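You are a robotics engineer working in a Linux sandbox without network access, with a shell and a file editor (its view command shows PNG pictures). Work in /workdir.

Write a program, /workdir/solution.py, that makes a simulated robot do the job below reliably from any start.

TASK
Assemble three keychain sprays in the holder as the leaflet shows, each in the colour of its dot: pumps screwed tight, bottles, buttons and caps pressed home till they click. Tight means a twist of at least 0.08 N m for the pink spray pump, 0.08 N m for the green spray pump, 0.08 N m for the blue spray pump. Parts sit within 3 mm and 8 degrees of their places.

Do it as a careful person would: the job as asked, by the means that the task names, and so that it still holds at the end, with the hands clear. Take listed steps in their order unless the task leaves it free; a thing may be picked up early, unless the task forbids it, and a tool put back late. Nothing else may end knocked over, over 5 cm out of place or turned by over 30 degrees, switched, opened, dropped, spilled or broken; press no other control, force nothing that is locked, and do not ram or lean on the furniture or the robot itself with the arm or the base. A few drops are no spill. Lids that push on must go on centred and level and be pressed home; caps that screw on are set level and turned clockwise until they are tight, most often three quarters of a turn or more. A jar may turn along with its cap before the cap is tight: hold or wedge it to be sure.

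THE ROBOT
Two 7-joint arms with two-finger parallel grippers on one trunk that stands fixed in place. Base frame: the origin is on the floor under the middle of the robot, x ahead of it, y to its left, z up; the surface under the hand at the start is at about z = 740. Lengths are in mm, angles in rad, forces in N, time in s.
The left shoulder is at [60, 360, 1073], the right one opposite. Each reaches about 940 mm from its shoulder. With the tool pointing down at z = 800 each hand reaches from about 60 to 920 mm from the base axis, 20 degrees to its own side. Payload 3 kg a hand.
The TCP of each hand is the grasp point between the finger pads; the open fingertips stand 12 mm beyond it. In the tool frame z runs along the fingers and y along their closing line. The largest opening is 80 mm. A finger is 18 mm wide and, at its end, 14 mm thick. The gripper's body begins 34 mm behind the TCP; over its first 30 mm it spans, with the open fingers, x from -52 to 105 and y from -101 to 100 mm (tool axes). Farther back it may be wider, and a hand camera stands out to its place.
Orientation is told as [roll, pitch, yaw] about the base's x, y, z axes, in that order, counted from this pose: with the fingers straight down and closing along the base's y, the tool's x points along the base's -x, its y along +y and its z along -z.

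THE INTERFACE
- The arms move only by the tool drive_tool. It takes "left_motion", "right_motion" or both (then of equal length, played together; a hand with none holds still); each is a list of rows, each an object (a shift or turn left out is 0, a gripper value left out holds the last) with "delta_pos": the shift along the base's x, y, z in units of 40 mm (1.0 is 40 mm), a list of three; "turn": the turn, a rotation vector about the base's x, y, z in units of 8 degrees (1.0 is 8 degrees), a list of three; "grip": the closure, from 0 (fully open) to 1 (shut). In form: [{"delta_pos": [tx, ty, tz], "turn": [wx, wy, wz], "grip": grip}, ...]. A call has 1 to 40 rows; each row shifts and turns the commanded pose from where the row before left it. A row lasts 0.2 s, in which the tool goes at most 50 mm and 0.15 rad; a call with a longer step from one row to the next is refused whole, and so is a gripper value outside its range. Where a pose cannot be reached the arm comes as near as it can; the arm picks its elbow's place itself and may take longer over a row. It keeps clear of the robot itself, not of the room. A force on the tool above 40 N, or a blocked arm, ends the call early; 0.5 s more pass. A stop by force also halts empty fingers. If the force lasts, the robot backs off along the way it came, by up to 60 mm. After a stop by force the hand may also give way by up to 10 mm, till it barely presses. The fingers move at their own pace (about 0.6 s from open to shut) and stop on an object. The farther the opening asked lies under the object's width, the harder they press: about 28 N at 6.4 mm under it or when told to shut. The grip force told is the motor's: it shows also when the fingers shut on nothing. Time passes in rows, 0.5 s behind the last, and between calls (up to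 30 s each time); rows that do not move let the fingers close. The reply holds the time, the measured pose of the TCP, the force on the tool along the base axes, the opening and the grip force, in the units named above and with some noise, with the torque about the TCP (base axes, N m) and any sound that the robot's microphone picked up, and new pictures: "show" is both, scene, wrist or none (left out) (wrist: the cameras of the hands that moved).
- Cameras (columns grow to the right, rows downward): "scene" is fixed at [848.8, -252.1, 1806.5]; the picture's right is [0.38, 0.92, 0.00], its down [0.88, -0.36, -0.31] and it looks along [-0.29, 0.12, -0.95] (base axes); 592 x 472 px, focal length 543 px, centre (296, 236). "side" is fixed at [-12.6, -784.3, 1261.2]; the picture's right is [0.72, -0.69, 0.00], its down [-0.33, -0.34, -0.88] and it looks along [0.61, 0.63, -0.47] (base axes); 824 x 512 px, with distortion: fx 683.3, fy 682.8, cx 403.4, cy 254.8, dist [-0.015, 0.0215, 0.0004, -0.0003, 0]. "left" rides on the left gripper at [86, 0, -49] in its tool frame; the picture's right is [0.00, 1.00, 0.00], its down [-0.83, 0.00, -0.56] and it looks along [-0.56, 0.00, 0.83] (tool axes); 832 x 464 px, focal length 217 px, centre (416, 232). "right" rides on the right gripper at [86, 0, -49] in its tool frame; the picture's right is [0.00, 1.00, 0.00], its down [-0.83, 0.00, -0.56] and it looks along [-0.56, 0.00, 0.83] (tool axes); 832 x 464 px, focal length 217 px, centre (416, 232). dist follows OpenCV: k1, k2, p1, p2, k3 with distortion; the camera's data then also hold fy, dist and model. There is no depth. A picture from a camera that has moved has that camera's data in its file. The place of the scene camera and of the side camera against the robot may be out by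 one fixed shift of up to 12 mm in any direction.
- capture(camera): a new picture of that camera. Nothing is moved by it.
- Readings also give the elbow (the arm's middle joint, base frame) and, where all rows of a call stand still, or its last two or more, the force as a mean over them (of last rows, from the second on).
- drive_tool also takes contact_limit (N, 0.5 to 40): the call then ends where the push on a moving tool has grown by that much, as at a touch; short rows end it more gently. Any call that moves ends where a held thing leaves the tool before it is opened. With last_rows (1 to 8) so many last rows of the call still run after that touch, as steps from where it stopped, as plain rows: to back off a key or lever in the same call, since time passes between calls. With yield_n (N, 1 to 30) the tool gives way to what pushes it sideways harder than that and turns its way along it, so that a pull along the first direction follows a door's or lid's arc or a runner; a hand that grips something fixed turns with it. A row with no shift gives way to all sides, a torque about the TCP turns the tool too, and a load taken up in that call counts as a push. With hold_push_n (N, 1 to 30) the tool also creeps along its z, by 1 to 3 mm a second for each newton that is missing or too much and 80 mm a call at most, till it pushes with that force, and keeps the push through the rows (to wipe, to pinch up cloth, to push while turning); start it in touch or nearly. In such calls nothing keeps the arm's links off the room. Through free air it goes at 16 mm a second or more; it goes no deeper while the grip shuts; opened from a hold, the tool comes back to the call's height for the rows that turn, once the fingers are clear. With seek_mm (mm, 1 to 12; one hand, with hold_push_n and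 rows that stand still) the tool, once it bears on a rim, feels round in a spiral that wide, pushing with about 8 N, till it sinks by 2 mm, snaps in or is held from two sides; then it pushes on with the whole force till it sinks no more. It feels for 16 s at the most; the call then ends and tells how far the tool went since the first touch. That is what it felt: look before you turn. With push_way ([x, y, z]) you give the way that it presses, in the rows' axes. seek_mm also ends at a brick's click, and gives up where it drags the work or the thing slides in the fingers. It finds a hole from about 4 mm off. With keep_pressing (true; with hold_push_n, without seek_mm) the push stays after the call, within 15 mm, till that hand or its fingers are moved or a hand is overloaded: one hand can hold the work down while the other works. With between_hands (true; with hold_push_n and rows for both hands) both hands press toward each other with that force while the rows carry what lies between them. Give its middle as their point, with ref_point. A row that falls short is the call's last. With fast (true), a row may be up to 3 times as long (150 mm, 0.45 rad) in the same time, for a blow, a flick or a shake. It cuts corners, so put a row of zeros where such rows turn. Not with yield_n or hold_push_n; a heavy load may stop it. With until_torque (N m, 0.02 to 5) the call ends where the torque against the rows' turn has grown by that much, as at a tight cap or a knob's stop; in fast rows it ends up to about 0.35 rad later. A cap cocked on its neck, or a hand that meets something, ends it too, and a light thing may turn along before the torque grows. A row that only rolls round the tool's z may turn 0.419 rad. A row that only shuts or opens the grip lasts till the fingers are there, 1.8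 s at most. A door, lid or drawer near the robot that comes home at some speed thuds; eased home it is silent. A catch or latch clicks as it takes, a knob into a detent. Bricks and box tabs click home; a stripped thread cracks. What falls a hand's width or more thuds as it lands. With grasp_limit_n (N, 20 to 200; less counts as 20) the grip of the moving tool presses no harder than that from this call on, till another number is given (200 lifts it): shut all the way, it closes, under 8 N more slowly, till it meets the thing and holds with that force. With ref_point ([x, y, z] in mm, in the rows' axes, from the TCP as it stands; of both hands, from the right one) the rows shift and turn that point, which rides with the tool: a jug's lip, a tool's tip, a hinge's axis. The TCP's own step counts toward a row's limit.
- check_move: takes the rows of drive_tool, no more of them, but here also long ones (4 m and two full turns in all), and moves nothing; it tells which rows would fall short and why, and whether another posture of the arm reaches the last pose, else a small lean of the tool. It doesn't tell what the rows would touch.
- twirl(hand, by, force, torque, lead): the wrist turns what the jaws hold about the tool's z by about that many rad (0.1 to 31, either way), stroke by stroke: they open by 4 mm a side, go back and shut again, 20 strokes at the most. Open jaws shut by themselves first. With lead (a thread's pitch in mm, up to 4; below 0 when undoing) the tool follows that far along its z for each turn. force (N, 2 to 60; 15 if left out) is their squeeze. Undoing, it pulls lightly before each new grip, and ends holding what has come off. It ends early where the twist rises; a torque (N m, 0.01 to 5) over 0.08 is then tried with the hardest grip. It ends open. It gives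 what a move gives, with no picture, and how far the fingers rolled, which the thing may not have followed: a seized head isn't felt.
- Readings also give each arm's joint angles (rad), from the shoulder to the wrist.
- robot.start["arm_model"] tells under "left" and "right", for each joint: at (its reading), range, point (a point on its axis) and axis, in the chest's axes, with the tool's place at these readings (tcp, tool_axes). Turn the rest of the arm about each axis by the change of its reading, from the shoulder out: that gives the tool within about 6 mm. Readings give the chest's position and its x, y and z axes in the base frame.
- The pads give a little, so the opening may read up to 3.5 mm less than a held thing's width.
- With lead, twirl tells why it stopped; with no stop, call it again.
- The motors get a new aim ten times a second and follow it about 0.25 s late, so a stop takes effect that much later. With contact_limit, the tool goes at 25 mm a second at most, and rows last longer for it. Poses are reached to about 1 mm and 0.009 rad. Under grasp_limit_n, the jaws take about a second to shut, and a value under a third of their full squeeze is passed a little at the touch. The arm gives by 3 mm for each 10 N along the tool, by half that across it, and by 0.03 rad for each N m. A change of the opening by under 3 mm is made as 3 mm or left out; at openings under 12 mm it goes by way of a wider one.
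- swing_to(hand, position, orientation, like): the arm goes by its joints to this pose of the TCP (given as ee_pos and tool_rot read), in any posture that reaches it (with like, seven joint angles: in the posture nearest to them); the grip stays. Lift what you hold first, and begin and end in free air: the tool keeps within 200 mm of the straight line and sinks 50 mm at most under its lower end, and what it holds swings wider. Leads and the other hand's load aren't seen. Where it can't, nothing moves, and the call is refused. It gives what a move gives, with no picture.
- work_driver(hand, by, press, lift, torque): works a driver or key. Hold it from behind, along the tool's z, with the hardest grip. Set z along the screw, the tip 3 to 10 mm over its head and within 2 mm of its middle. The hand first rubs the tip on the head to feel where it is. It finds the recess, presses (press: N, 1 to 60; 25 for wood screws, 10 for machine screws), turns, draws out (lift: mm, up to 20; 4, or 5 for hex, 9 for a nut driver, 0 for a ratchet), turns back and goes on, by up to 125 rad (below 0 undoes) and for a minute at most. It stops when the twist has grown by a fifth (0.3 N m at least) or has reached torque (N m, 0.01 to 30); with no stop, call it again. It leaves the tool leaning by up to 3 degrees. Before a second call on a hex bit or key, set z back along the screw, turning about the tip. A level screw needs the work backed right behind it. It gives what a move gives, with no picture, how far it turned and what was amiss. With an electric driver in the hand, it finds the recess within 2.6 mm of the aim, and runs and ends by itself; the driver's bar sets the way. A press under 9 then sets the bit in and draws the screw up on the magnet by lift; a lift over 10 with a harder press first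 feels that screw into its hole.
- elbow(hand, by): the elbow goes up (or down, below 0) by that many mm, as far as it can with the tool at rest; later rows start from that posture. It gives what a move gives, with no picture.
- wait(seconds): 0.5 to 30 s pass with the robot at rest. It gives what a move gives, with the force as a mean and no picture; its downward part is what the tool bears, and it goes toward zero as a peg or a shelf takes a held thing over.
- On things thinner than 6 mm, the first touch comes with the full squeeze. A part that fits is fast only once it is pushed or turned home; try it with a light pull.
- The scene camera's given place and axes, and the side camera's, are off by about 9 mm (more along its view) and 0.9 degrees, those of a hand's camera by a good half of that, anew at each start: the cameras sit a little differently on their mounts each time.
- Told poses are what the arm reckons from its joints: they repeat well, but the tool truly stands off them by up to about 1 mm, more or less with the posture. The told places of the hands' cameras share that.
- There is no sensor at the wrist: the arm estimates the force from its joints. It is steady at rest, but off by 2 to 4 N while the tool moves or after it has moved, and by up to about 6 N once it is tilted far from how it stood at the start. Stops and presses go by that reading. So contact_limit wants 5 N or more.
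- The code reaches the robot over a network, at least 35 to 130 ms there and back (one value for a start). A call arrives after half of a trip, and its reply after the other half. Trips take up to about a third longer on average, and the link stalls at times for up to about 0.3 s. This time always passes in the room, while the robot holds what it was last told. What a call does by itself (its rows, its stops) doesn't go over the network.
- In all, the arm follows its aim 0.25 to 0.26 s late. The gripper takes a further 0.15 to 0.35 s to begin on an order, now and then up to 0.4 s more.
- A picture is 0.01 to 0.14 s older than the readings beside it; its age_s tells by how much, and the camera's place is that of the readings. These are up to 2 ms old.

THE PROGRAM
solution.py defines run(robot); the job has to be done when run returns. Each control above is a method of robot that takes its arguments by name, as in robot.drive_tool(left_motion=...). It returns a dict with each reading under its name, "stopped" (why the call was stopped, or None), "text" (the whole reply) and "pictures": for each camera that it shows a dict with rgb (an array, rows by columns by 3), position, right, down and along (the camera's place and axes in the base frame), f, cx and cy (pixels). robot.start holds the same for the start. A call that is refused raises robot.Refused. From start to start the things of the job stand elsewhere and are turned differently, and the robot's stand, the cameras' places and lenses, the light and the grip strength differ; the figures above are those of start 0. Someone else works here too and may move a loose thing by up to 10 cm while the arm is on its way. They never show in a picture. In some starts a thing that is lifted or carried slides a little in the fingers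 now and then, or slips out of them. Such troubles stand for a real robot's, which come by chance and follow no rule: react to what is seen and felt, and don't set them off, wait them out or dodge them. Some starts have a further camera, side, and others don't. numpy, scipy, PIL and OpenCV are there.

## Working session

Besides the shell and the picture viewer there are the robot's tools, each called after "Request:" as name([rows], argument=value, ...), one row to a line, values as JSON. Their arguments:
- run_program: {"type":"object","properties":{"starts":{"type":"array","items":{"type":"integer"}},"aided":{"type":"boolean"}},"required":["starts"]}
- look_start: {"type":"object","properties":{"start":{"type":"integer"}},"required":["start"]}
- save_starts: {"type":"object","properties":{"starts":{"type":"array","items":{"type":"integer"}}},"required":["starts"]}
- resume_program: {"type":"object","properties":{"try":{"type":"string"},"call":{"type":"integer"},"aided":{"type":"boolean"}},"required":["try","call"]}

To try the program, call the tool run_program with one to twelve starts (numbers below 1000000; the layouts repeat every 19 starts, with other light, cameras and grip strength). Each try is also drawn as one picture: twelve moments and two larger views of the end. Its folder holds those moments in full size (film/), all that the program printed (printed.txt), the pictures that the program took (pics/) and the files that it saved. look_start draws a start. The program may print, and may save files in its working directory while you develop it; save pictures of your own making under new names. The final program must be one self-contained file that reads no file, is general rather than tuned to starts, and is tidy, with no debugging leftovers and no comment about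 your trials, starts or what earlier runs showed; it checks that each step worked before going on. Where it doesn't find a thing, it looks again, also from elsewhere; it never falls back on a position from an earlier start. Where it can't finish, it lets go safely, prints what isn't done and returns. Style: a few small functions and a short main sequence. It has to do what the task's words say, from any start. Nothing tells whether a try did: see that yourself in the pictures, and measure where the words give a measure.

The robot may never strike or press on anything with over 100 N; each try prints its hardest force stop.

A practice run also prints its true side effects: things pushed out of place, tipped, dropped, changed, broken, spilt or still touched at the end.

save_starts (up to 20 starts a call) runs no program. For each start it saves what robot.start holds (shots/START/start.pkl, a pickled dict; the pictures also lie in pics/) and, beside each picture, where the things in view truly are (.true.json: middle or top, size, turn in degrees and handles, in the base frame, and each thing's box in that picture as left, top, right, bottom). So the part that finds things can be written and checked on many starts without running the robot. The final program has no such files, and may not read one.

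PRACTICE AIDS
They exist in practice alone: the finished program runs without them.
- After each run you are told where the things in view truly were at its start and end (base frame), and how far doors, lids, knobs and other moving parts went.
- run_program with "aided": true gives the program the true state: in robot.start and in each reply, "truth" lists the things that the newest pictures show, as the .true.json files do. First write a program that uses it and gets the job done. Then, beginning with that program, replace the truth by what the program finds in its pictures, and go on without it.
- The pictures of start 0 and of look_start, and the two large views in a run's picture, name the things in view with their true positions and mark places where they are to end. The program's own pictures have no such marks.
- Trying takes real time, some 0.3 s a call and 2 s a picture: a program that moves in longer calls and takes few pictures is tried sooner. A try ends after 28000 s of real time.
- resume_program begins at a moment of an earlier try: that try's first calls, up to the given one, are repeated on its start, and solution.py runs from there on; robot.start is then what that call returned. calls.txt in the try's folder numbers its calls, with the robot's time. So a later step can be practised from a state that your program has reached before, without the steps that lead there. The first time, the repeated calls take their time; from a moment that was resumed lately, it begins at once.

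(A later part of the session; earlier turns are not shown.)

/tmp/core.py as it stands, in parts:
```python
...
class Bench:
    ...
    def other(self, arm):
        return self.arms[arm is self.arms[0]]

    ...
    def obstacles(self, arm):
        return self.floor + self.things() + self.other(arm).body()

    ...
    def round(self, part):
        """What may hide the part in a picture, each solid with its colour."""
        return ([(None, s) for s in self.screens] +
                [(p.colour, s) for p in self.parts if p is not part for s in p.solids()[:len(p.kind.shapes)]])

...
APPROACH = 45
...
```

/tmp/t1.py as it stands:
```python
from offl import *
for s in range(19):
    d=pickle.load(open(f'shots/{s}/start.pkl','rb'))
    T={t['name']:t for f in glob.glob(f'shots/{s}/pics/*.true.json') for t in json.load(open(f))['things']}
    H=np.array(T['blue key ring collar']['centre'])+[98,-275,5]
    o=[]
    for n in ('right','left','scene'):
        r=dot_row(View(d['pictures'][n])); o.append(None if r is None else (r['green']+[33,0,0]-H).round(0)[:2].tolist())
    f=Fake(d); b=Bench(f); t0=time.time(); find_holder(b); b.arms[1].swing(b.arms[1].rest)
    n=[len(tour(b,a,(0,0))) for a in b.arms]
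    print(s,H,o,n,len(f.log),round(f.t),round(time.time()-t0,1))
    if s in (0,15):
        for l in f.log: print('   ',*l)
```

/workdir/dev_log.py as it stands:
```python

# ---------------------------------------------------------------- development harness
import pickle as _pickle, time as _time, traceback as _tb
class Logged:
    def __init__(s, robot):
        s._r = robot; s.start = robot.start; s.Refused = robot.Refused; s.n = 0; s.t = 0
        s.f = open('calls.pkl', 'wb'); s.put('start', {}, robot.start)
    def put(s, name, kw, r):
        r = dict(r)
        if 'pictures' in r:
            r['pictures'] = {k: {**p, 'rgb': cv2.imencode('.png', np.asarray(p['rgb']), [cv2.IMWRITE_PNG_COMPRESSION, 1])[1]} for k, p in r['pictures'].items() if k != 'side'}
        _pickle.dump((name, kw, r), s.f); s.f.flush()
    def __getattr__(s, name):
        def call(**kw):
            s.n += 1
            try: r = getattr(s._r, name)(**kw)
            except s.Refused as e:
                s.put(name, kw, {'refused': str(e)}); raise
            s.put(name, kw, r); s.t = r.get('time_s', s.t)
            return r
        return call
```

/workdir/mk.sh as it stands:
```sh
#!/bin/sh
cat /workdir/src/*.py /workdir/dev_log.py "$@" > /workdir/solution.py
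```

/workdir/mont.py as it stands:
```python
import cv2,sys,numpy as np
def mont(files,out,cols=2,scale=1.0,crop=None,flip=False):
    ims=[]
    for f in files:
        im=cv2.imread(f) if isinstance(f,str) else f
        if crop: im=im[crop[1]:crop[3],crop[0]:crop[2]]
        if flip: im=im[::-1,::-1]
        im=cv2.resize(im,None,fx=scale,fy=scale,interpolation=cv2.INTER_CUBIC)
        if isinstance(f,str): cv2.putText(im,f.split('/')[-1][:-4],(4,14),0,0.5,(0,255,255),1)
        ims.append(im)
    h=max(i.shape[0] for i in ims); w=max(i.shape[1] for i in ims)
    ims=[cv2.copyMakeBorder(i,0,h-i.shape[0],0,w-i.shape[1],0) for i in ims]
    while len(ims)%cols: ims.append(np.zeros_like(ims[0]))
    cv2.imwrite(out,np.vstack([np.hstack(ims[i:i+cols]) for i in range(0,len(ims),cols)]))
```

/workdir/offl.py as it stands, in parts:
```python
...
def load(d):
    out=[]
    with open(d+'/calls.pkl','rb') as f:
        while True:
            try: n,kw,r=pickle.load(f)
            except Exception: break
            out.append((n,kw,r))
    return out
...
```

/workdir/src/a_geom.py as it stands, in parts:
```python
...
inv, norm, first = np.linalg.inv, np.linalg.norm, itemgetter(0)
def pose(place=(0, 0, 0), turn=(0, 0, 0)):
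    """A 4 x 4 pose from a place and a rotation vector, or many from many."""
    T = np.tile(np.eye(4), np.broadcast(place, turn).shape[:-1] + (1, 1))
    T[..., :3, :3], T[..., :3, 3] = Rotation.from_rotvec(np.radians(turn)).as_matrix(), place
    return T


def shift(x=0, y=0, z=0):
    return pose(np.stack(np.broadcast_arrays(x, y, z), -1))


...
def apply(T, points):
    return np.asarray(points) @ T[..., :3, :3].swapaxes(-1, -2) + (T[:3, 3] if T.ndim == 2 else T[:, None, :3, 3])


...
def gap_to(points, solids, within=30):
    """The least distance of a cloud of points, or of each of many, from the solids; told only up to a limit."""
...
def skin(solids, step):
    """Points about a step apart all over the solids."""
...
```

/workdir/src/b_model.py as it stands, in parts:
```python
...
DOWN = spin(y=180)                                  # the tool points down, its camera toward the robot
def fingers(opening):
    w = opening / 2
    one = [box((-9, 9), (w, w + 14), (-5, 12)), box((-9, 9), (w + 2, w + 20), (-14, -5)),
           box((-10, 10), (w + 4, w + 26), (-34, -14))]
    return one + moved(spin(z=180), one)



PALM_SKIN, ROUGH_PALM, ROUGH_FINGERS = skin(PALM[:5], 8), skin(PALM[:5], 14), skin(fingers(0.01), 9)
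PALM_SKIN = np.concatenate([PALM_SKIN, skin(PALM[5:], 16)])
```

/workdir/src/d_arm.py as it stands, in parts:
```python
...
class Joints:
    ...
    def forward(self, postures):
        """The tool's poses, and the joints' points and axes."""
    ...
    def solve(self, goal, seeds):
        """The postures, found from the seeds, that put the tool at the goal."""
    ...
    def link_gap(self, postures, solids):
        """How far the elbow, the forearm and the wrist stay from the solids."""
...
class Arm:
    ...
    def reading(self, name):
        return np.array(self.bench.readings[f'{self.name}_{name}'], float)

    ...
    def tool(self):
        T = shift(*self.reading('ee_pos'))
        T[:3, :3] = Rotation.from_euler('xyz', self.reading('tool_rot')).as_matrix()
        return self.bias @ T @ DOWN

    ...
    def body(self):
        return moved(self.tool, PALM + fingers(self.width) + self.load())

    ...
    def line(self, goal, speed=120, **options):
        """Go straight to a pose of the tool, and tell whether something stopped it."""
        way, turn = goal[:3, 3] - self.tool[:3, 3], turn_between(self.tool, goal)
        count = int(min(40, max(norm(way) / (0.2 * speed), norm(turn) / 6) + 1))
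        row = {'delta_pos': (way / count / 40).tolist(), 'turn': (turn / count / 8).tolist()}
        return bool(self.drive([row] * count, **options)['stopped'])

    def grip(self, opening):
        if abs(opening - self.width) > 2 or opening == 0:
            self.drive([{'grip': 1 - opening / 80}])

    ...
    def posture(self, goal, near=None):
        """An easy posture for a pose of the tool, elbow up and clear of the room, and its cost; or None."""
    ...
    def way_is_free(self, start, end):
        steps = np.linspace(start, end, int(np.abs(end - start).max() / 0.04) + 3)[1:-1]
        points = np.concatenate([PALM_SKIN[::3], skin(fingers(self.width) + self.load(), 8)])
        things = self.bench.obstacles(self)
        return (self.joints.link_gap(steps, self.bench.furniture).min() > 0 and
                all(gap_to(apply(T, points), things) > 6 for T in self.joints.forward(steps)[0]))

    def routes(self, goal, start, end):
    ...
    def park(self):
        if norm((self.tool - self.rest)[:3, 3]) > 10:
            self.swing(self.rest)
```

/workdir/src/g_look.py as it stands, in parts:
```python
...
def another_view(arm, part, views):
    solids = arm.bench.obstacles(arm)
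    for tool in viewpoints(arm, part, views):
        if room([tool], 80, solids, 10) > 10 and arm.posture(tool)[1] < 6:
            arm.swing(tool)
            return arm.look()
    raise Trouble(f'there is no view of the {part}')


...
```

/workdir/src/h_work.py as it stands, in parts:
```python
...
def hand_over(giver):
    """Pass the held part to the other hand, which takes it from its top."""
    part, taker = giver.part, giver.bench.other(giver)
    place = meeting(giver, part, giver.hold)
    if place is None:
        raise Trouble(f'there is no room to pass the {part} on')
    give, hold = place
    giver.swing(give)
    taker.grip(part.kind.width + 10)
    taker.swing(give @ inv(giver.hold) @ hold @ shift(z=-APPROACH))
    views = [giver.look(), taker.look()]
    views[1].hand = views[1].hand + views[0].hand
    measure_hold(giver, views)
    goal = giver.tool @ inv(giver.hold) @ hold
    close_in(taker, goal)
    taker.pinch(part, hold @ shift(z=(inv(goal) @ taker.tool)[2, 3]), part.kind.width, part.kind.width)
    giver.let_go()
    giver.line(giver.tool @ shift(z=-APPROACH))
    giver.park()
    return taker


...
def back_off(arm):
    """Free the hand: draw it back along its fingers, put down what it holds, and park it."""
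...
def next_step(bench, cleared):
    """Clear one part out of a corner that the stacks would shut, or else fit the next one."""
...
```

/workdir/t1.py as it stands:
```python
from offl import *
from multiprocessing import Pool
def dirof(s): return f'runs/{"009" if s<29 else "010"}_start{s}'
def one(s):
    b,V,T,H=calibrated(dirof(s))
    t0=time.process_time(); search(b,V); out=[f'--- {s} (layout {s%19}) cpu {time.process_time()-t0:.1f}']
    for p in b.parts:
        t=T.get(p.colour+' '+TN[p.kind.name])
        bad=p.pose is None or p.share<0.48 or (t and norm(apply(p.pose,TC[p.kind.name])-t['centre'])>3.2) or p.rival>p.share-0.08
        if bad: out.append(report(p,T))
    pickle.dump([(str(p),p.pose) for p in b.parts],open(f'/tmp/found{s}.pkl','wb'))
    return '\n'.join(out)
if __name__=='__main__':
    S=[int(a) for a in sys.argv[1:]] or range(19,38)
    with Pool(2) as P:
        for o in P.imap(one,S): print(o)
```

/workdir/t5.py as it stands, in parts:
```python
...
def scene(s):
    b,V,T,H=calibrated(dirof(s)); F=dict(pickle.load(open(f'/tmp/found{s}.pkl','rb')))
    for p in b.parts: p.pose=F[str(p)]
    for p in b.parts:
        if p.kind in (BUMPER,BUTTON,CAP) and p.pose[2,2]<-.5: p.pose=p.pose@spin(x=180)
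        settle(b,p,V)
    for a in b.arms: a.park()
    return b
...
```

```bash
cd /workdir; cat > t9.py <<'EOF'
# kinematic dry run of the whole job
import offl
from offl import *
from t5 import scene
from multiprocessing import Pool
import traceback
def one(s):
    out=[]; b=scene(s); f=b.robot; f.t=0
    def drive_tool(left_motion=None,right_motion=None,**k):
        arm=b.arms[left_motion is None]; rows=left_motion or right_motion; T=inv(arm.bias)@arm.tool; h=arm.name
        for r in rows:
            T=pose(T[:3,3]+40*np.array(r.get('delta_pos',(0,0,0))),8*np.array(r.get('turn',(0,0,0.))))@shift(*-T[:3,3])@T
            if 'grip' in r: f.st[h+'_grip_width']=80*(1-r['grip']); f.t+=.8
            f.t+=.2
        f.t+=.7
        q=arm.joints.solve(T,arm.reading('joint angles')[None])
        if len(q): f.st[h+'_joint angles']=q[0]
        else: out.append(f'   line IK fails {h} {arm.part}')
        f.st.update({h+'_ee_pos':T[:3,3],h+'_tool_rot':Rotation.from_matrix((T@DOWN)[:3,:3]).as_euler('xyz'),'stopped':None})
        return dict(f.st)
    f.drive_tool=drive_tool
    class V: pass
    def look(arm):
        v=V(); v.eye=(arm.tool@arm.mount)[:3,3]; v.hand=[]; return v
    offl.Arm.look=look
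    def pinch(arm,part,hold,least,most):
        w=max(least,min(most,part.kind.width))-1
        f.st[arm.name+'_grip_width']=b.readings[arm.name+'_grip_width']=w
        arm.part,arm.hold,arm.held_width,part.pose=part,hold,w,None
    offl.Arm.pinch=pinch
    def inspect(arm,part):
        b.other(arm).park(); arm.grip(80); v=[another_view(arm,part,[])]; v.append(another_view(arm,part,v)); return v
    def lower(arm,goal,beyond=5): arm.line(goal,15); return 0
    offl.inspect=inspect; offl.lower=lower; offl.orient=offl.is_there=offl.press_home=offl.screw_tight=lambda *a:True
    offl.settle=offl.measure_hold=lambda *a:None
    seq=[]
    if not hasattr(offl,'_take'): offl._take=offl.take
    def take(arm,part,g,v): seq.append(f'{part.colour[0]}{part.kind.name[:3]}:{arm.name[0]}{g.use[0]}'); offl._take(arm,part,g,v)
    offl.take=take
    t0=time.process_time(); cleared=set()
    try:
        while not all(p.fitted for p in b.parts): next_step(b,cleared)
        for a in b.arms: back_off(a)
    except Trouble as e: out.append('   TROUBLE '+str(e)+' @ '+' > '.join(x.name for x in traceback.extract_tb(e.__traceback__))+' '+seq[-1])
    except Exception: out.append(traceback.format_exc())
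    return '\n'.join([f'--- L{s%19} cpu {time.process_time()-t0:.0f} sim {f.t:.0f} picks {len(seq)} '+' '.join(x for x in seq if x[-1]=='m')]+out)
if __name__=='__main__':
    S=[int(a) for a in sys.argv[1:]] or range(19,38)
    with Pool(2) as P:
        for o in P.imap(one,S): print(o,flush=True)
EOF
export OMP_NUM_THREADS=1 OPENBLAS_NUM_THREADS=1; timeout 560 python t9.py 19 20
```

```text
multiprocessing.pool.RemoteTraceback: 
"""
Traceback (most recent call last):
  File "/workdir/t9.py", line 42, in one
    while not all(p.fitted for p in b.parts): next_step(b,cleared)
                                              ~~~~~~~~~^^^^^^^^^^^
  File "/tmp/core.py", line 1374, in next_step
    return set_down(pick(bench, part, squarely=False)[0])
                    ~~~~^^^^^^^^^^^^^^^^^^^^^^^^^^^^^
  File "/tmp/core.py", line 1265, in pick
    views = inspect(arm, part)
  File "/workdir/t9.py", line 32, in inspect
    b.other(arm).park(); arm.grip(80); v=[another_view(arm,part,[])]; v.append(another_view(arm,part,v)); return v
                                          ~~~~~~~~~~~~^^^^^^^^^^^^^
  File "/tmp/core.py", line 1085, in another_view
    raise Trouble(f'there is no view of the {part}')
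offl.Trouble: there is no view of the green pump

During handling of the above exception, another exception occurred:

Traceback (most recent call last):
  File "/workdir/t9.py", line 44, in one
    except Trouble as e: out.append('   TROUBLE '+str(e)+' @ '+' > '.join(x.name for x in traceback.extract_tb(e.__traceback__))+' '+seq[-1])
                                                                                                                                     ~~~^^^^
IndexError: list index out of range
"""

The above exception was the direct cause of the following exception:

Traceback (most recent call last):
  File "/workdir/t9.py", line 50, in <module>
    for o in P.imap(one,S): print(o,flush=True)
             ~~~~~~^^^^^^^
IndexError: list index out of range
```

```bash
cd /workdir; sed -i 's/room(\[tool\], 80, solids, 10) > 10/room([tool], 80, solids) > 10/' src/g_look.py; sed -i "s/+' '+seq\[-1\])/+' '+str(seq[-1:]))/" t9.py
export OMP_NUM_THREADS=1 OPENBLAS_NUM_THREADS=1; time timeout 560 python t9.py 19 20
```

```text
--- L0 cpu 30 sim 639 picks 17 gpum:lm bpum:rm gbut:rm
   line IK fails right blue pump
   TROUBLE the right arm has no free way @ one > next_step > fetch > hand_over > park > swing ['gbut:rp']
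--- L1 cpu 33 sim 760 picks 21 bbot:lm pbut:rm bbut:rm
real	0m35.088s
user	1m4.776s
sys	0m2.424s
```

```bash
cd /workdir; export OMP_NUM_THREADS=1 OPENBLAS_NUM_THREADS=1; time timeout 570 python t9.py
```

```text
--- L0 cpu 26 sim 639 picks 17 gpum:lm bpum:rm gbut:rm
   line IK fails right blue pump
   TROUBLE the right arm has no free way @ one > next_step > fetch > hand_over > park > swing ['gbut:rp']
--- L1 cpu 33 sim 760 picks 21 bbot:lm pbut:rm bbut:rmmultiprocessing.pool.RemoteTraceback: 
"""
Traceback (most recent call last):
  File "/workdir/t9.py", line 8, in one
    out=[]; b=scene(s); f=b.robot; f.t=0
              ~~~~~^^^
  File "/workdir/t5.py", line 5, in scene
    b,V,T,H=calibrated(dirof(s)); F=dict(pickle.load(open(f'/tmp/found{s}.pkl','rb')))
            ~~~~~~~~~~^^^^^^^^^^
  File "/workdir/offl.py", line 45, in calibrated
    measure_holder(b,[V['left'],V['right']])
    ~~~~~~~~~~~~~~^^^^^^^^^^^^^^^^^^^^^^^^^^
  File "/tmp/core.py", line 843, in measure_holder
    found = [calibrate(views, bench.holder, bench.dots) for views in tours]
             ~~~~~~~~~^^^^^^^^^^^^^^^^^^^^^^^^^^^^^^^^^
  File "/tmp/core.py", line 340, in calibrate
    seen = [(view, colour, dot_pixel(view, colour, apply(unpack(x)[1], dots[colour]), within))
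                           ~~~~~~~~~^^^^^^^^^^^^^^^^^^^^^^^^^^^^^^^^^^^^^^^^^^^^^^^^^^^^^^^^^
  File "/tmp/core.py", line 295, in dot_pixel
    place = min(dot_spots(view, colour), key=lambda spot: norm(spot - expected), default=None)
                ~~~~~~~~~^^^^^^^^^^^^^^
  File "/tmp/core.py", line 272, in dot_spots
    _, _, stats, centres = cv2.connectedComponentsWithStats(np.uint8(view.labels == COLOURS.index(colour)))
                                                                     ^^^^^^^^^^^
AttributeError: 'V' object has no attribute 'labels'
"""

The above exception was the direct cause of the following exception:

Traceback (most recent call last):
  File "/workdir/t9.py", line 50, in <module>
    for o in P.imap(one,S): print(o,flush=True)
             ~~~~~~^^^^^^^
AttributeError: 'V' object has no attribute 'labels'

real	0m35.315s
user	1m1.220s
sys	0m2.353s
```

```bash
cd /workdir; sed -i 's/with Pool(2) as P/with Pool(2,maxtasksperchild=1) as P/' t9.py; export OMP_NUM_THREADS=1 OPENBLAS_NUM_THREADS=1; time timeout 570 python t9.py
```

```text
--- L0 cpu 29 sim 639 picks 17 gpum:lm bpum:rm gbut:rm
   line IK fails right blue pump
   TROUBLE the right arm has no free way @ one > next_step > fetch > hand_over > park > swing ['gbut:rp']
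--- L1 cpu 37 sim 760 picks 21 bbot:lm pbut:rm bbut:rm
--- L2 cpu 27 sim 769 picks 21 pbot:rm bbot:lm gpum:rm
--- L3 cpu 32 sim 774 picks 21 pbot:lm gpum:lm bpum:rm
--- L4 cpu 25 sim 735 picks 20 pbum:lm bbum:lm bbot:lm bpum:lm
   line IK fails left pink bottle
   TROUBLE the right arm has no free way @ one > next_step > fetch > hand_over > park > swing ['pcap:rp']
--- L5 cpu 25 sim 707 picks 19 gpum:rm
   line IK fails right blue cap
--- L6 cpu 30 sim 731 picks 20 gbot:rm bcap:rm
--- L7 cpu 29 sim 751 picks 20 ppum:rm bpum:rm
   TROUBLE the right arm has no free way @ one > next_step > fetch > hand_over > park > swing ['bcap:rp']
--- L8 cpu 22 sim 713 picks 20 bbum:rm gpum:rm
--- L9 cpu 30 sim 786 picks 21 gbot:lm ppum:rm gpum:rm
--- L10 cpu 39 sim 810 picks 23 gbot:lm gpum:rm bpum:rm bbut:rm pcap:rm
--- L11 cpu 28 sim 726 picks 20 bbot:lm pbut:lm
--- L12 cpu 27 sim 731 picks 20 gbut:rm bbut:rm
--- L13 cpu 26 sim 643 picks 17 pbot:lm bbut:rm
   TROUBLE the right arm has no free way @ one > next_step > fetch > hand_over > park > swing ['bbut:rp']
--- L14 cpu 27 sim 722 picks 20 bbut:rm gcap:rm
--- L15 cpu 31 sim 766 picks 21 pbot:lm bbot:lm ppum:rm bbut:rm
   TROUBLE the right arm has no free way @ one > next_step > fetch > hand_over > park > swing ['gcap:rp']
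--- L16 cpu 30 sim 680 picks 18 pbot:lm bbot:lm gbut:rm gcap:rm
   TROUBLE the right arm has no free way @ one > next_step > fetch > hand_over > park > swing ['gbut:rp']
--- L17 cpu 31 sim 780 picks 21 pbum:lm bpum:rm gbut:rm
--- L18 cpu 24 sim 757 picks 20 gbot:lm gpum:rm
real	5m0.762s
user	9m18.557s
sys	0m23.352s
```

```bash
cd /workdir; cat > t10.py <<'EOF'
import t9,offl
from offl import *
_sw=offl.Arm.swing
def sw(arm,goal):
    try: _sw(arm,goal)
    except offl.Trouble:
        b=arm.bench; o=b.other(arm)
        print(arm.name,'tool',arm.tool[:3,3],arm.tool[:3,2],arm.tool[:3,0],arm.reading('joint angles'),'\n other',o.tool[:3,3],o.tool[:3,2],o.tool[:3,0],o.width)
        start=arm.reading('joint angles'); end=arm.posture(goal)[0]; print('end',end)
        pts=np.concatenate([PALM_SKIN[::3], skin(fingers(arm.width) + arm.load(), 8)])
        print('gap now',gap_to(apply(arm.tool,pts),o.body()))
        for route in arm.routes(goal,start,end):
            if any(q is None for q in route): print('none'); continue
            for a,c in zip([start]+route,route):
                st=np.linspace(a,c,30); print('  ',np.array([gap_to(apply(T,pts),b.obstacles(arm)) for T in arm.joints.forward(st)[0]]).round()[:14],end='')
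            print()
        raise
offl.Arm.swing=sw
print(t9.one(19))
EOF
export OMP_NUM_THREADS=1 OPENBLAS_NUM_THREADS=1; python t10.py | cut -c1-220 | head -12
```

```text
right tool [560.73 -31.82 898.82] [ 0.    0.71 -0.71] [-0.   -0.71 -0.71] [ 0.41  0.35  0.06  2.15  1.3   0.69 -2.18] 
 other [560.73  22.27 876.55] [ 0.   -0.71 -0.71] [-1. -0. -0.] 12.0
end [ 0.05 -0.48  0.03  2.7   0.02  0.93  0.07]
gap now 4.500000000000313
   [ 4.  9. 19. 30. 30. 30. 30. 30. 30. 30. 30. 30. 30. 30.]
   [4. 4. 4. 4. 4. 4. 4. 4. 4. 4. 4. 4. 4. 4.]   [ 5.  9. 19. 29. 30. 30. 30. 30. 30. 30. 30. 30. 30. 30.]
   [ 4.  9. 19. 30. 30. 30. 30. 30. 30. 30. 30. 30. 30. 30.]   [30. 30. 30. 30. 30. 30. 30. 30. 30. 30. 30. 30. 30. 30.]
   [4. 4. 4. 4. 4. 4. 4. 4. 4. 4. 4. 4. 4. 4.]   [ 5.  9. 19. 29. 30. 30. 30. 30. 30. 30. 30. 30. 30. 30.]   [30. 30. 30. 30. 30. 30. 30. 30. 30. 30. 30. 30. 30. 30.]
   [4. 4. 3. 2. 2. 1. 1. 1. 2. 3. 3. 4. 5. 6.]   [16. 26. 30. 30. 30. 30. 30. 30. 30. 30. 30. 30. 30. 30.]
   [ 4.  9. 19. 30. 30. 30. 30. 30. 30. 30. 30. 30. 30. 30.]   [30. 30. 30. 30. 30. 30. 30. 30. 30. 30. 30. 30. 30. 30.]
   [4. 4. 3. 2. 2. 1. 1. 1. 2. 3. 3. 4. 5. 6.]   [16. 26. 30. 30. 30. 30. 30. 30. 30. 30. 30. 30. 30. 30.]   [30. 30. 30. 30. 30. 30. 30. 30. 30. 30. 30. 30. 30. 30.]
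   [ 4.  2.  1.  3.  5.  7.  9. 11. 13. 15. 18. 20. 20. 18.]   [ 3. 12. 21. 30. 30. 30. 30. 30. 30. 30. 30. 30. 30. 30.]
```

```bash
cd /workdir; python - <<'EOF'
s=open('src/h_work.py').read()
s=s.replace("""    giver.line(giver.tool @ shift(z=-APPROACH))
    giver.park()""","""    for arm in giver, taker:
        arm.line(arm.tool @ shift(z=-APPROACH))
    giver.park()""")
open('src/h_work.py','w').write(s)
s=open('src/d_arm.py').read()
s=s.replace("""        steps = np.linspace(start, end, int(np.abs(end - start).max() / 0.04) + 3)[1:-1]
""","""        steps = np.linspace(start, end, int(np.abs(end - start).max() / 0.04) + 3)
""").replace("""        return (self.joints.link_gap(steps, self.bench.furniture).min() > 0 and
                all(gap_to(apply(T, points), things) > 6 for T in self.joints.forward(steps)[0]))
""","""        gaps = np.array([gap_to(apply(T, points), things, 8) for T in self.joints.forward(steps)[0]])
        links = self.joints.link_gap(steps, self.bench.furniture)
        return gaps[1:-1].min() > min(6, gaps[0] - 0.3) and links[1:].min() > min(0, links[0] - 1)
""")
open('src/d_arm.py','w').write(s)
EOF
export OMP_NUM_THREADS=1 OPENBLAS_NUM_THREADS=1; python t9.py 19 35; ./mk.sh t_full.py
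```

```text
--- L0 cpu 24 sim 812 picks 22 gpum:lm bpum:rm gbut:rm
   line IK fails right blue pump
--- L16 cpu 36 sim 873 picks 23 pbot:lm bbot:lm gbut:rm gcap:rm
```

Request:
run_program(starts=[19,20,23,26,31,35], aided=true)

```text
start 19: the program ran to its end; ended at 86 s after 51 calls; force stops 0; side effects: spray pump green is still touched; picture: runs/012_start19/film.png
truly, at the start (base frame, mm): pink bottle bumper middle [554.0, 93.0, 759.0], turned -150.0 degrees; pink key ring collar middle [543.0, 301.0, 762.0], turned 180.0 degrees; green bottle bumper middle [605.0, 328.0, 759.0], turned -78.0 degrees; green key ring collar middle [543.0, 161.0, 762.0], turned -180.0 degrees; blue bottle bumper middle [608.0, 238.0, 759.0], turned -13.0 degrees; blue key ring collar middle [543.0, 231.0, 762.0], turned 180.0 degrees; pink mini bottle middle [465.0, 3.0, 764.0], turned -180.0 degrees; pink spray pump middle [556.0, -564.0, 751.0], turned -139.0 degrees; pink spray button middle [559.0, -159.0, 754.0], turned -73.0 degrees; pink dust cap middle [636.0, -436.0, 760.0], turned 125.0 degrees; green mini bottle middle [735.0, 175.0, 765.0], turned -11.0 degrees; green spray pump middle [758.0, -6.0, 760.0], turned -66.0 degrees; green spray button middle [716.0, -453.0, 746.0], turned 178.0 degrees; green dust cap middle [484.0, -381.0, 760.0], turned 144.0 degrees; blue mini bottle middle [682.0, 221.0, 765.0], turned 57.0 degrees; blue spray pump middle [778.0, -345.0, 760.0], turned -47.0 degrees
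truly, at the end (base frame, mm): pink bottle bumper middle [554.0, 93.0, 759.0], turned -150.0 degrees; pink key ring collar middle [543.0, 301.0, 762.0], turned 180.0 degrees; green bottle bumper middle [605.0, 328.0, 759.0], turned -78.0 degrees; green key ring collar middle [543.0, 161.0, 762.0], turned -180.0 degrees; blue bottle bumper middle [608.0, 238.0, 759.0], turned -13.0 degrees; blue key ring collar middle [543.0, 231.0, 762.0], turned 180.0 degrees; pink mini bottle middle [465.0, 3.0, 764.0], turned -180.0 degrees; pink spray pump middle [556.0, -564.0, 751.0], turned -139.0 degrees; pink spray button middle [559.0, -159.0, 754.0], turned -73.0 degrees; pink dust cap middle [636.0, -436.0, 760.0], turned 125.0 degrees; green mini bottle middle [735.0, 175.0, 765.0], turned -11.0 degrees; green spray pump middle [754.0, -6.0, 823.0], turned -142.0 degrees; green spray button middle [716.0, -453.0, 746.0], turned 178.0 degrees; green dust cap middle [484.0, -381.0, 760.0], turned 144.0 degrees; blue mini bottle middle [682.0, 221.0, 765.0], turned 57.0 degrees; blue spray pump middle [777.0, -347.0, 760.0], turned -133.0 degrees
Trouble: the left arm refused: it found no way there; nothing moved
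Trouble: the left arm refused: it found no way there; nothing moved
Trouble: the left arm refused: it found no way there; nothing moved
Trouble: the left arm refused: it found no way there; nothing moved
Trouble: the left arm refused: it found no way there; nothing moved
Trouble: the left arm refused: it found no way there; nothing moved
Trouble: the left arm refused: it found no way there; nothing moved
Trouble: the left arm refused: it found no way there; nothing moved
Trouble: the left arm refused: it found no way there; nothing moved
Trouble: the left arm refused: it found no way there; nothing moved
n set_down
    arm.swing(shift(z=55) @ where @ hold)
    ~~~~~~~~~^^^^^^^^^^^^^^^^^^^^^^^^^^^^
  File "solution.py", line 540, in swing
    if self.call('swing_to', hand=self.name, position=T[:3, 3].tolist(), orientation=angles.tolist(),
       ~~~~~~~~~^^^^^^^^^^^^^^^^^^^^^^^^^^^^^^^^^^^^^^^^^^^^^^^^^^^^^^^^^^^^^^^^^^^^^^^^^^^^^^^^^^^^^
                 like=q.tolist())['stopped']:
                 ^^^^^^^^^^^^^^^^
  File "solution.py", line 453, in call
    raise Trouble(f'the {self.name} arm refused: {refusal}')
<run_path>.Trouble: the left arm refused: it found no way there; nothing moved

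calls 51 t 74.5

start 20: the program ran to its end; ended at 1117 s after 670 calls; force stops 0; side effects: none; picture: runs/012_start20/film.png
truly, at the start (base frame, mm): pink bottle bumper middle [699.0, 248.0, 759.0], turned 5.0 degrees; pink key ring collar middle [493.0, 301.0, 762.0], turned 180.0 degrees; green bottle bumper middle [611.0, 170.0, 759.0], turned 74.0 degrees; green key ring collar middle [493.0, 161.0, 762.0], turned -180.0 degrees; blue bottle bumper middle [497.0, -107.0, 759.0], turned -64.0 degrees; blue key ring collar middle [493.0, 231.0, 762.0], turned -180.0 degrees; pink mini bottle middle [595.0, 342.0, 765.0], turned 82.0 degrees; pink spray pump middle [433.0, -252.0, 760.0], turned 147.0 degrees; pink spray button middle [652.0, -146.0, 754.0], turned -46.0 degrees; pink dust cap middle [606.0, -257.0, 760.0], turned 151.0 degrees; green mini bottle middle [454.0, 385.0, 757.0], turned 86.0 degrees; green spray pump middle [684.0, -3.0, 760.0], turned 19.0 degrees; green spray button middle [447.0, -430.0, 754.0], turned -158.0 degrees; green dust cap middle [514.0, 15.0, 760.0], turned 93.0 degrees; blue mini bottle middle [529.0, 352.0, 765.0], turned 102.0 degrees; blue spray pump middle [528.0, -264.0, 760.0], turned 26.0 degrees
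truly, at the end (base frame, mm): pink bottle bumper middle [589.0, 36.0, 769.0], turned 1.0 degrees; pink key ring collar middle [578.0, 35.0, 830.0], turned -173.0 degrees; green bottle bumper middle [590.0, -44.0, 769.0], turned 90.0 degrees; green key ring collar middle [580.0, -38.0, 830.0], turned 147.0 degrees; blue bottle bumper middle [590.0, -124.0, 769.0], turned -90.0 degrees; blue key ring collar middle [578.0, -124.0, 830.0], turned -179.0 degrees; pink mini bottle middle [589.0, 36.0, 802.0], turned 91.0 degrees; pink spray pump middle [461.0, -193.0, 760.0], turned -88.0 degrees; pink spray button middle [653.0, -146.0, 754.0], turned -42.0 degrees; pink dust cap middle [606.0, -257.0, 760.0], turned 151.0 degrees; green mini bottle middle [590.0, -44.0, 802.0], turned -90.0 degrees; green spray pump middle [685.0, -5.0, 760.0], turned -73.0 degrees; green spray button middle [447.0, -430.0, 754.0], turned -158.0 degrees; green dust cap middle [514.0, 15.0, 760.0], turned 93.0 degrees; blue mini bottle middle [590.0, -124.0, 802.0], turned 180.0 degrees; blue spray pump middle [529.0, -266.0, 760.0], turned -66.0 degrees
Trouble: the pink button slipped out of the hand
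Trouble: the right hand met something
Trouble: the blue bottle is not where it was
Trouble: the blue bottle is not where it was
Trouble: the blue bottle is not where it was
Trouble: the blue bottle is not where it was
Trouble: the blue bottle is not where it was
Trouble: the blue bottle is not where it was
Trouble: the blue bottle is not where it was
Trouble: the right arm refused: it found no way there; nothing moved
Not done: pink pump, green pump, blue pump, pink button, green button, blue button, pink cap, green cap, blue cap
calls 670 t 1116.8

start 23: the program ran to its end; ended at 630 s after 403 calls; force stops 0; side effects: none; picture: runs/012_start23/film.png
truly, at the start (base frame, mm): pink bottle bumper middle [464.0, 511.0, 758.0], turned -178.0 degrees; pink key ring collar middle [443.0, 451.0, 762.0], turned 180.0 degrees; green bottle bumper middle [630.0, 373.0, 759.0], turned -89.0 degrees; green key ring collar middle [443.0, 311.0, 762.0], turned -180.0 degrees; blue bottle bumper middle [640.0, 293.0, 759.0], turned -100.0 degrees; blue key ring collar middle [443.0, 381.0, 762.0], turned 180.0 degrees; pink mini bottle middle [358.0, 404.0, 761.0], turned -180.0 degrees; pink spray pump middle [634.0, -297.0, 760.0], turned 74.0 degrees; pink spray button middle [376.0, 31.0, 754.0], turned -47.0 degrees; pink dust cap middle [468.0, -321.0, 751.0], turned -10.0 degrees; green mini bottle middle [403.0, 497.0, 765.0], turned -39.0 degrees; green spray pump middle [428.0, -127.0, 760.0], turned 154.0 degrees; green spray button middle [639.0, -31.0, 754.0], turned 52.0 degrees; green dust cap middle [528.0, -129.0, 760.0], turned -40.0 degrees; blue mini bottle middle [617.0, 220.0, 765.0], turned -116.0 degrees; blue spray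 pump middle [465.0, -2.0, 764.0], turned 161.0 degrees
truly, at the end (base frame, mm): pink bottle bumper middle [541.0, 185.0, 769.0], turned -90.0 degrees; pink key ring collar middle [443.0, 451.0, 762.0], turned 180.0 degrees; green bottle bumper middle [541.0, 106.0, 769.0], turned -89.0 degrees; green key ring collar middle [443.0, 311.0, 762.0], turned -180.0 degrees; blue bottle bumper middle [541.0, 26.0, 769.0], turned -90.0 degrees; blue key ring collar middle [443.0, 381.0, 762.0], turned -180.0 degrees; pink mini bottle middle [411.0, -239.0, 789.0], turned 89.0 degrees; pink spray pump middle [636.0, -293.0, 759.0], turned 68.0 degrees; pink spray button middle [376.0, 31.0, 754.0], turned -47.0 degrees; pink dust cap middle [468.0, -321.0, 751.0], turned -10.0 degrees; green mini bottle middle [403.0, 497.0, 765.0], turned 37.0 degrees; green spray pump middle [426.0, -126.0, 760.0], turned 156.0 degrees; green spray button middle [639.0, -31.0, 754.0], turned 52.0 degrees; green dust cap middle [528.0, -129.0, 760.0], turned -40.0 degrees; blue mini bottle middle [579.0, 445.0, 765.0], turned -29.0 degrees; blue spray pump middle [464.0, -4.0, 764.0], turned -146.0 degrees
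Trouble: the left arm refused: it found no way there; nothing moved
Trouble: the right arm refused: it found no way there; nothing moved
Trouble: the right arm refused: it found no way there; nothing moved
Trouble: the right arm refused: it found no way there; nothing moved
Trouble: the right arm refused: it found no way there; nothing moved
Trouble: the right arm refused: it found no way there; nothing moved
Trouble: the right arm refused: it found no way there; nothing moved
Trouble: the right arm refused: it found no way there; nothing moved
Trouble: the right arm refused: it found no way there; nothing moved
Trouble: the right arm refused: it found no way there; nothing moved
Not done: pink bottle, green bottle, blue bottle, pink collar, green collar, blue collar, pink pump, green pump, blue pump, pink button, green button, blue button, pink cap, green cap, blue cap
calls 403 t 630.2

start 26: the program ran to its end; ended at 1674 s after 976 calls; force stops 1, the hardest at 40 N; side effects: none; picture: runs/012_start26/film.png
truly, at the start (base frame, mm): pink bottle bumper middle [505.0, 35.0, 759.0], turned -149.0 degrees; pink key ring collar middle [493.0, 301.0, 762.0], turned -180.0 degrees; green bottle bumper middle [674.0, 6.0, 759.0], turned 86.0 degrees; green key ring collar middle [493.0, 161.0, 762.0], turned -180.0 degrees; blue bottle bumper middle [439.0, 48.0, 759.0], turned -93.0 degrees; blue key ring collar middle [493.0, 231.0, 762.0], turned -180.0 degrees; pink mini bottle middle [513.0, 99.0, 765.0], turned 19.0 degrees; pink spray pump middle [636.0, -228.0, 760.0], turned 128.0 degrees; pink spray button middle [452.0, -2.0, 754.0], turned 48.0 degrees; pink dust cap middle [697.0, -191.0, 760.0], turned -12.0 degrees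; green mini bottle middle [686.0, 96.0, 765.0], turned -13.0 degrees; green spray pump middle [500.0, -22.0, 760.0], turned 129.0 degrees; green spray button middle [476.0, -195.0, 754.0], turned -119.0 degrees; green dust cap middle [515.0, -381.0, 760.0], turned -80.0 degrees; blue mini bottle middle [561.0, 199.0, 765.0], turned -93.0 degrees; blue spray pump middle [677.0, -143.0, 760.0], turned 54.0 degrees
truly, at the end (base frame, mm): pink bottle bumper middle [591.0, 37.0, 769.0], turned -180.0 degrees; pink key ring collar middle [579.0, 37.0, 830.0], turned -179.0 degrees; green bottle bumper middle [591.0, -44.0, 769.0], turned 91.0 degrees; green key ring collar middle [580.0, -44.0, 830.0], turned -178.0 degrees; blue bottle bumper middle [591.0, -123.0, 769.0], turned -90.0 degrees; blue key ring collar middle [580.0, -123.0, 830.0], turned -179.0 degrees; pink mini bottle middle [591.0, 37.0, 802.0], turned 90.0 degrees; pink spray pump middle [591.0, 37.0, 814.0], turned -86.0 degrees; pink spray button middle [591.0, 37.0, 861.0], turned -94.0 degrees; pink dust cap middle [462.0, -239.0, 760.0], turned -9.0 degrees; green mini bottle middle [591.0, -44.0, 802.0], turned -178.0 degrees; green spray pump middle [591.0, -44.0, 814.0], turned -89.0 degrees; green spray button middle [591.0, -44.0, 861.0], turned -98.0 degrees; green dust cap middle [515.0, -381.0, 760.0], turned -80.0 degrees; blue mini bottle middle [591.0, -123.0, 802.0], turned 180.0 degrees; blue spray pump middle [591.0, -123.0, 815.0], turned -109.0 degrees
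Trouble: the left arm refused: it found no way there; nothing moved
Trouble: the green bottle is not where it was
Trouble: the green bottle is not where it was
Trouble: the green bottle is not where it was
Trouble: the right arm refused: it found no way there; nothing moved
Trouble: the fingers missed the blue pump
Trouble: the right arm was stopped on its way
Trouble: the pink cap does not go on
Trouble: the pink cap does not go on
Trouble: the pink cap does not go on
Not done: pink cap, green cap, blue cap
calls 976 t 1673.9

start 31: the program ran to its end; ended at 2034 s after 1163 calls; force stops 1, the hardest at 40 N; side effects: none; picture: runs/012_start31/film.png
truly, at the start (base frame, mm): pink bottle bumper middle [547.0, 420.0, 756.0], turned 95.0 degrees; pink key ring collar middle [543.0, 351.0, 762.0], turned -180.0 degrees; green bottle bumper middle [552.0, 120.0, 759.0], turned -33.0 degrees; green key ring collar middle [543.0, 211.0, 762.0], turned -180.0 degrees; blue bottle bumper middle [719.0, -14.0, 759.0], turned 79.0 degrees; blue key ring collar middle [543.0, 281.0, 762.0], turned -180.0 degrees; pink mini bottle middle [710.0, 276.0, 765.0], turned -49.0 degrees; pink spray pump middle [652.0, -419.0, 751.0], turned -92.0 degrees; pink spray button middle [451.0, -375.0, 746.0], turned -138.0 degrees; pink dust cap middle [485.0, 84.0, 760.0], turned -44.0 degrees; green mini bottle middle [620.0, 366.0, 765.0], turned -51.0 degrees; green spray pump middle [560.0, 36.0, 760.0], turned 138.0 degrees; green spray button middle [665.0, -160.0, 754.0], turned -126.0 degrees; green dust cap middle [567.0, -235.0, 760.0], turned -84.0 degrees; blue mini bottle middle [774.0, 382.0, 763.0], turned 0.0 degrees; blue spray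 pump middle [599.0, -151.0, 760.0], turned 102.0 degrees
truly, at the end (base frame, mm): pink bottle bumper middle [640.0, 85.0, 769.0], turned 90.0 degrees; pink key ring collar middle [629.0, 85.0, 830.0], turned 179.0 degrees; green bottle bumper middle [640.0, 5.0, 769.0], turned 1.0 degrees; green key ring collar middle [628.0, 5.0, 830.0], turned 178.0 degrees; blue bottle bumper middle [641.0, -75.0, 769.0], turned 0.0 degrees; blue key ring collar middle [629.0, -76.0, 830.0], turned -178.0 degrees; pink mini bottle middle [640.0, 85.0, 802.0], turned 90.0 degrees; pink spray pump middle [640.0, 85.0, 814.0], turned 40.0 degrees; pink spray button middle [640.0, 85.0, 861.0], turned -95.0 degrees; pink dust cap middle [485.0, 84.0, 760.0], turned -44.0 degrees; green mini bottle middle [640.0, 5.0, 802.0], turned 180.0 degrees; green spray pump middle [640.0, 5.0, 814.0], turned 90.0 degrees; green spray button middle [630.0, 246.0, 754.0], turned 164.0 degrees; green dust cap middle [567.0, -235.0, 760.0], turned -84.0 degrees; blue mini bottle middle [641.0, -75.0, 802.0], turned -180.0 degrees; blue spray pump middle [641.0, -75.0, 814.0], turned -89.0 degrees
Trouble: the pink bumper slipped out of the hand
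Trouble: the right hand met something
Trouble: the right hand met something
Trouble: the left arm refused: it found no way there; nothing moved
Trouble: the pink button could not be brought upright
Trouble: the pink button does not go on
Trouble: the left arm refused: it found no way there; nothing moved
Trouble: the left arm refused: it found no way there; nothing moved
Trouble: the left arm refused: it found no way there; nothing moved
Trouble: the left arm refused: it found no way there; nothing moved
Not done: green button, blue button, pink cap, green cap, blue cap
calls 1163 t 2033.9

start 35: the program ran to its end; ended at 404 s after 241 calls; force stops 0; side effects: none; picture: runs/012_start35/film.png
truly, at the start (base frame, mm): pink bottle bumper middle [428.0, 488.0, 759.0], turned 172.0 degrees; pink key ring collar middle [493.0, 451.0, 762.0], turned 180.0 degrees; green bottle bumper middle [421.0, 270.0, 758.0], turned -129.0 degrees; green key ring collar middle [493.0, 311.0, 762.0], turned -180.0 degrees; blue bottle bumper middle [692.0, 190.0, 759.0], turned -4.0 degrees; blue key ring collar middle [493.0, 381.0, 762.0], turned 180.0 degrees; pink mini bottle middle [669.0, 30.0, 765.0], turned 166.0 degrees; pink spray pump middle [577.0, -120.0, 760.0], turned 52.0 degrees; pink spray button middle [457.0, -183.0, 754.0], turned 120.0 degrees; pink dust cap middle [457.0, 146.0, 760.0], turned -87.0 degrees; green mini bottle middle [480.0, 502.0, 765.0], turned 85.0 degrees; green spray pump middle [618.0, -266.0, 760.0], turned 146.0 degrees; green spray button middle [722.0, -82.0, 747.0], turned -88.0 degrees; green dust cap middle [665.0, -291.0, 760.0], turned -147.0 degrees; blue mini bottle middle [458.0, 199.0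, 765.0], turned 142.0 degrees; blue spray pump middle [456.0, -49.0, 760.0], turned 127.0 degrees
truly, at the end (base frame, mm): pink bottle bumper middle [428.0, 488.0, 759.0], turned 172.0 degrees; pink key ring collar middle [493.0, 451.0, 762.0], turned 180.0 degrees; green bottle bumper middle [421.0, 270.0, 758.0], turned -129.0 degrees; green key ring collar middle [493.0, 311.0, 762.0], turned -180.0 degrees; blue bottle bumper middle [692.0, 190.0, 759.0], turned -4.0 degrees; blue key ring collar middle [493.0, 381.0, 762.0], turned 180.0 degrees; pink mini bottle middle [627.0, 343.0, 765.0], turned -10.0 degrees; pink spray pump middle [577.0, -118.0, 760.0], turned 80.0 degrees; pink spray button middle [457.0, -183.0, 754.0], turned 120.0 degrees; pink dust cap middle [457.0, 146.0, 760.0], turned -87.0 degrees; green mini bottle middle [480.0, 502.0, 765.0], turned 85.0 degrees; green spray pump middle [617.0, -264.0, 760.0], turned 115.0 degrees; green spray button middle [722.0, -82.0, 747.0], turned -88.0 degrees; green dust cap middle [665.0, -291.0, 760.0], turned -147.0 degrees; blue mini bottle middle [458.0, 199.0, 765.0], turned 142.0 degrees; blue spray pump middle [456.0, -47.0, 760.0], turned 99.0 degrees
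Trouble: the blue bottle is not where it was
Trouble: the green button has been moved
Trouble: the right arm refused: it found no way there; nothing moved
Trouble: the right arm refused: it found no way there; nothing moved
Trouble: the right arm refused: it found no way there; nothing moved
Trouble: the right arm refused: it found no way there; nothing moved
Trouble: the right arm refused: it found no way there; nothing moved
Trouble: the right arm refused: it found no way there; nothing moved
Trouble: the right arm refused: it found no way there; nothing moved
Trouble: the right arm refused: it found no way there; nothing moved
Not done: pink bumper, green bumper, blue bumper, pink bottle, green bottle, blue bottle, pink collar, green collar, blue collar, pink pump, green pump, blue pump, pink button, green button, blue button, pink cap, green cap, blue cap
calls 241 t 404.4
```

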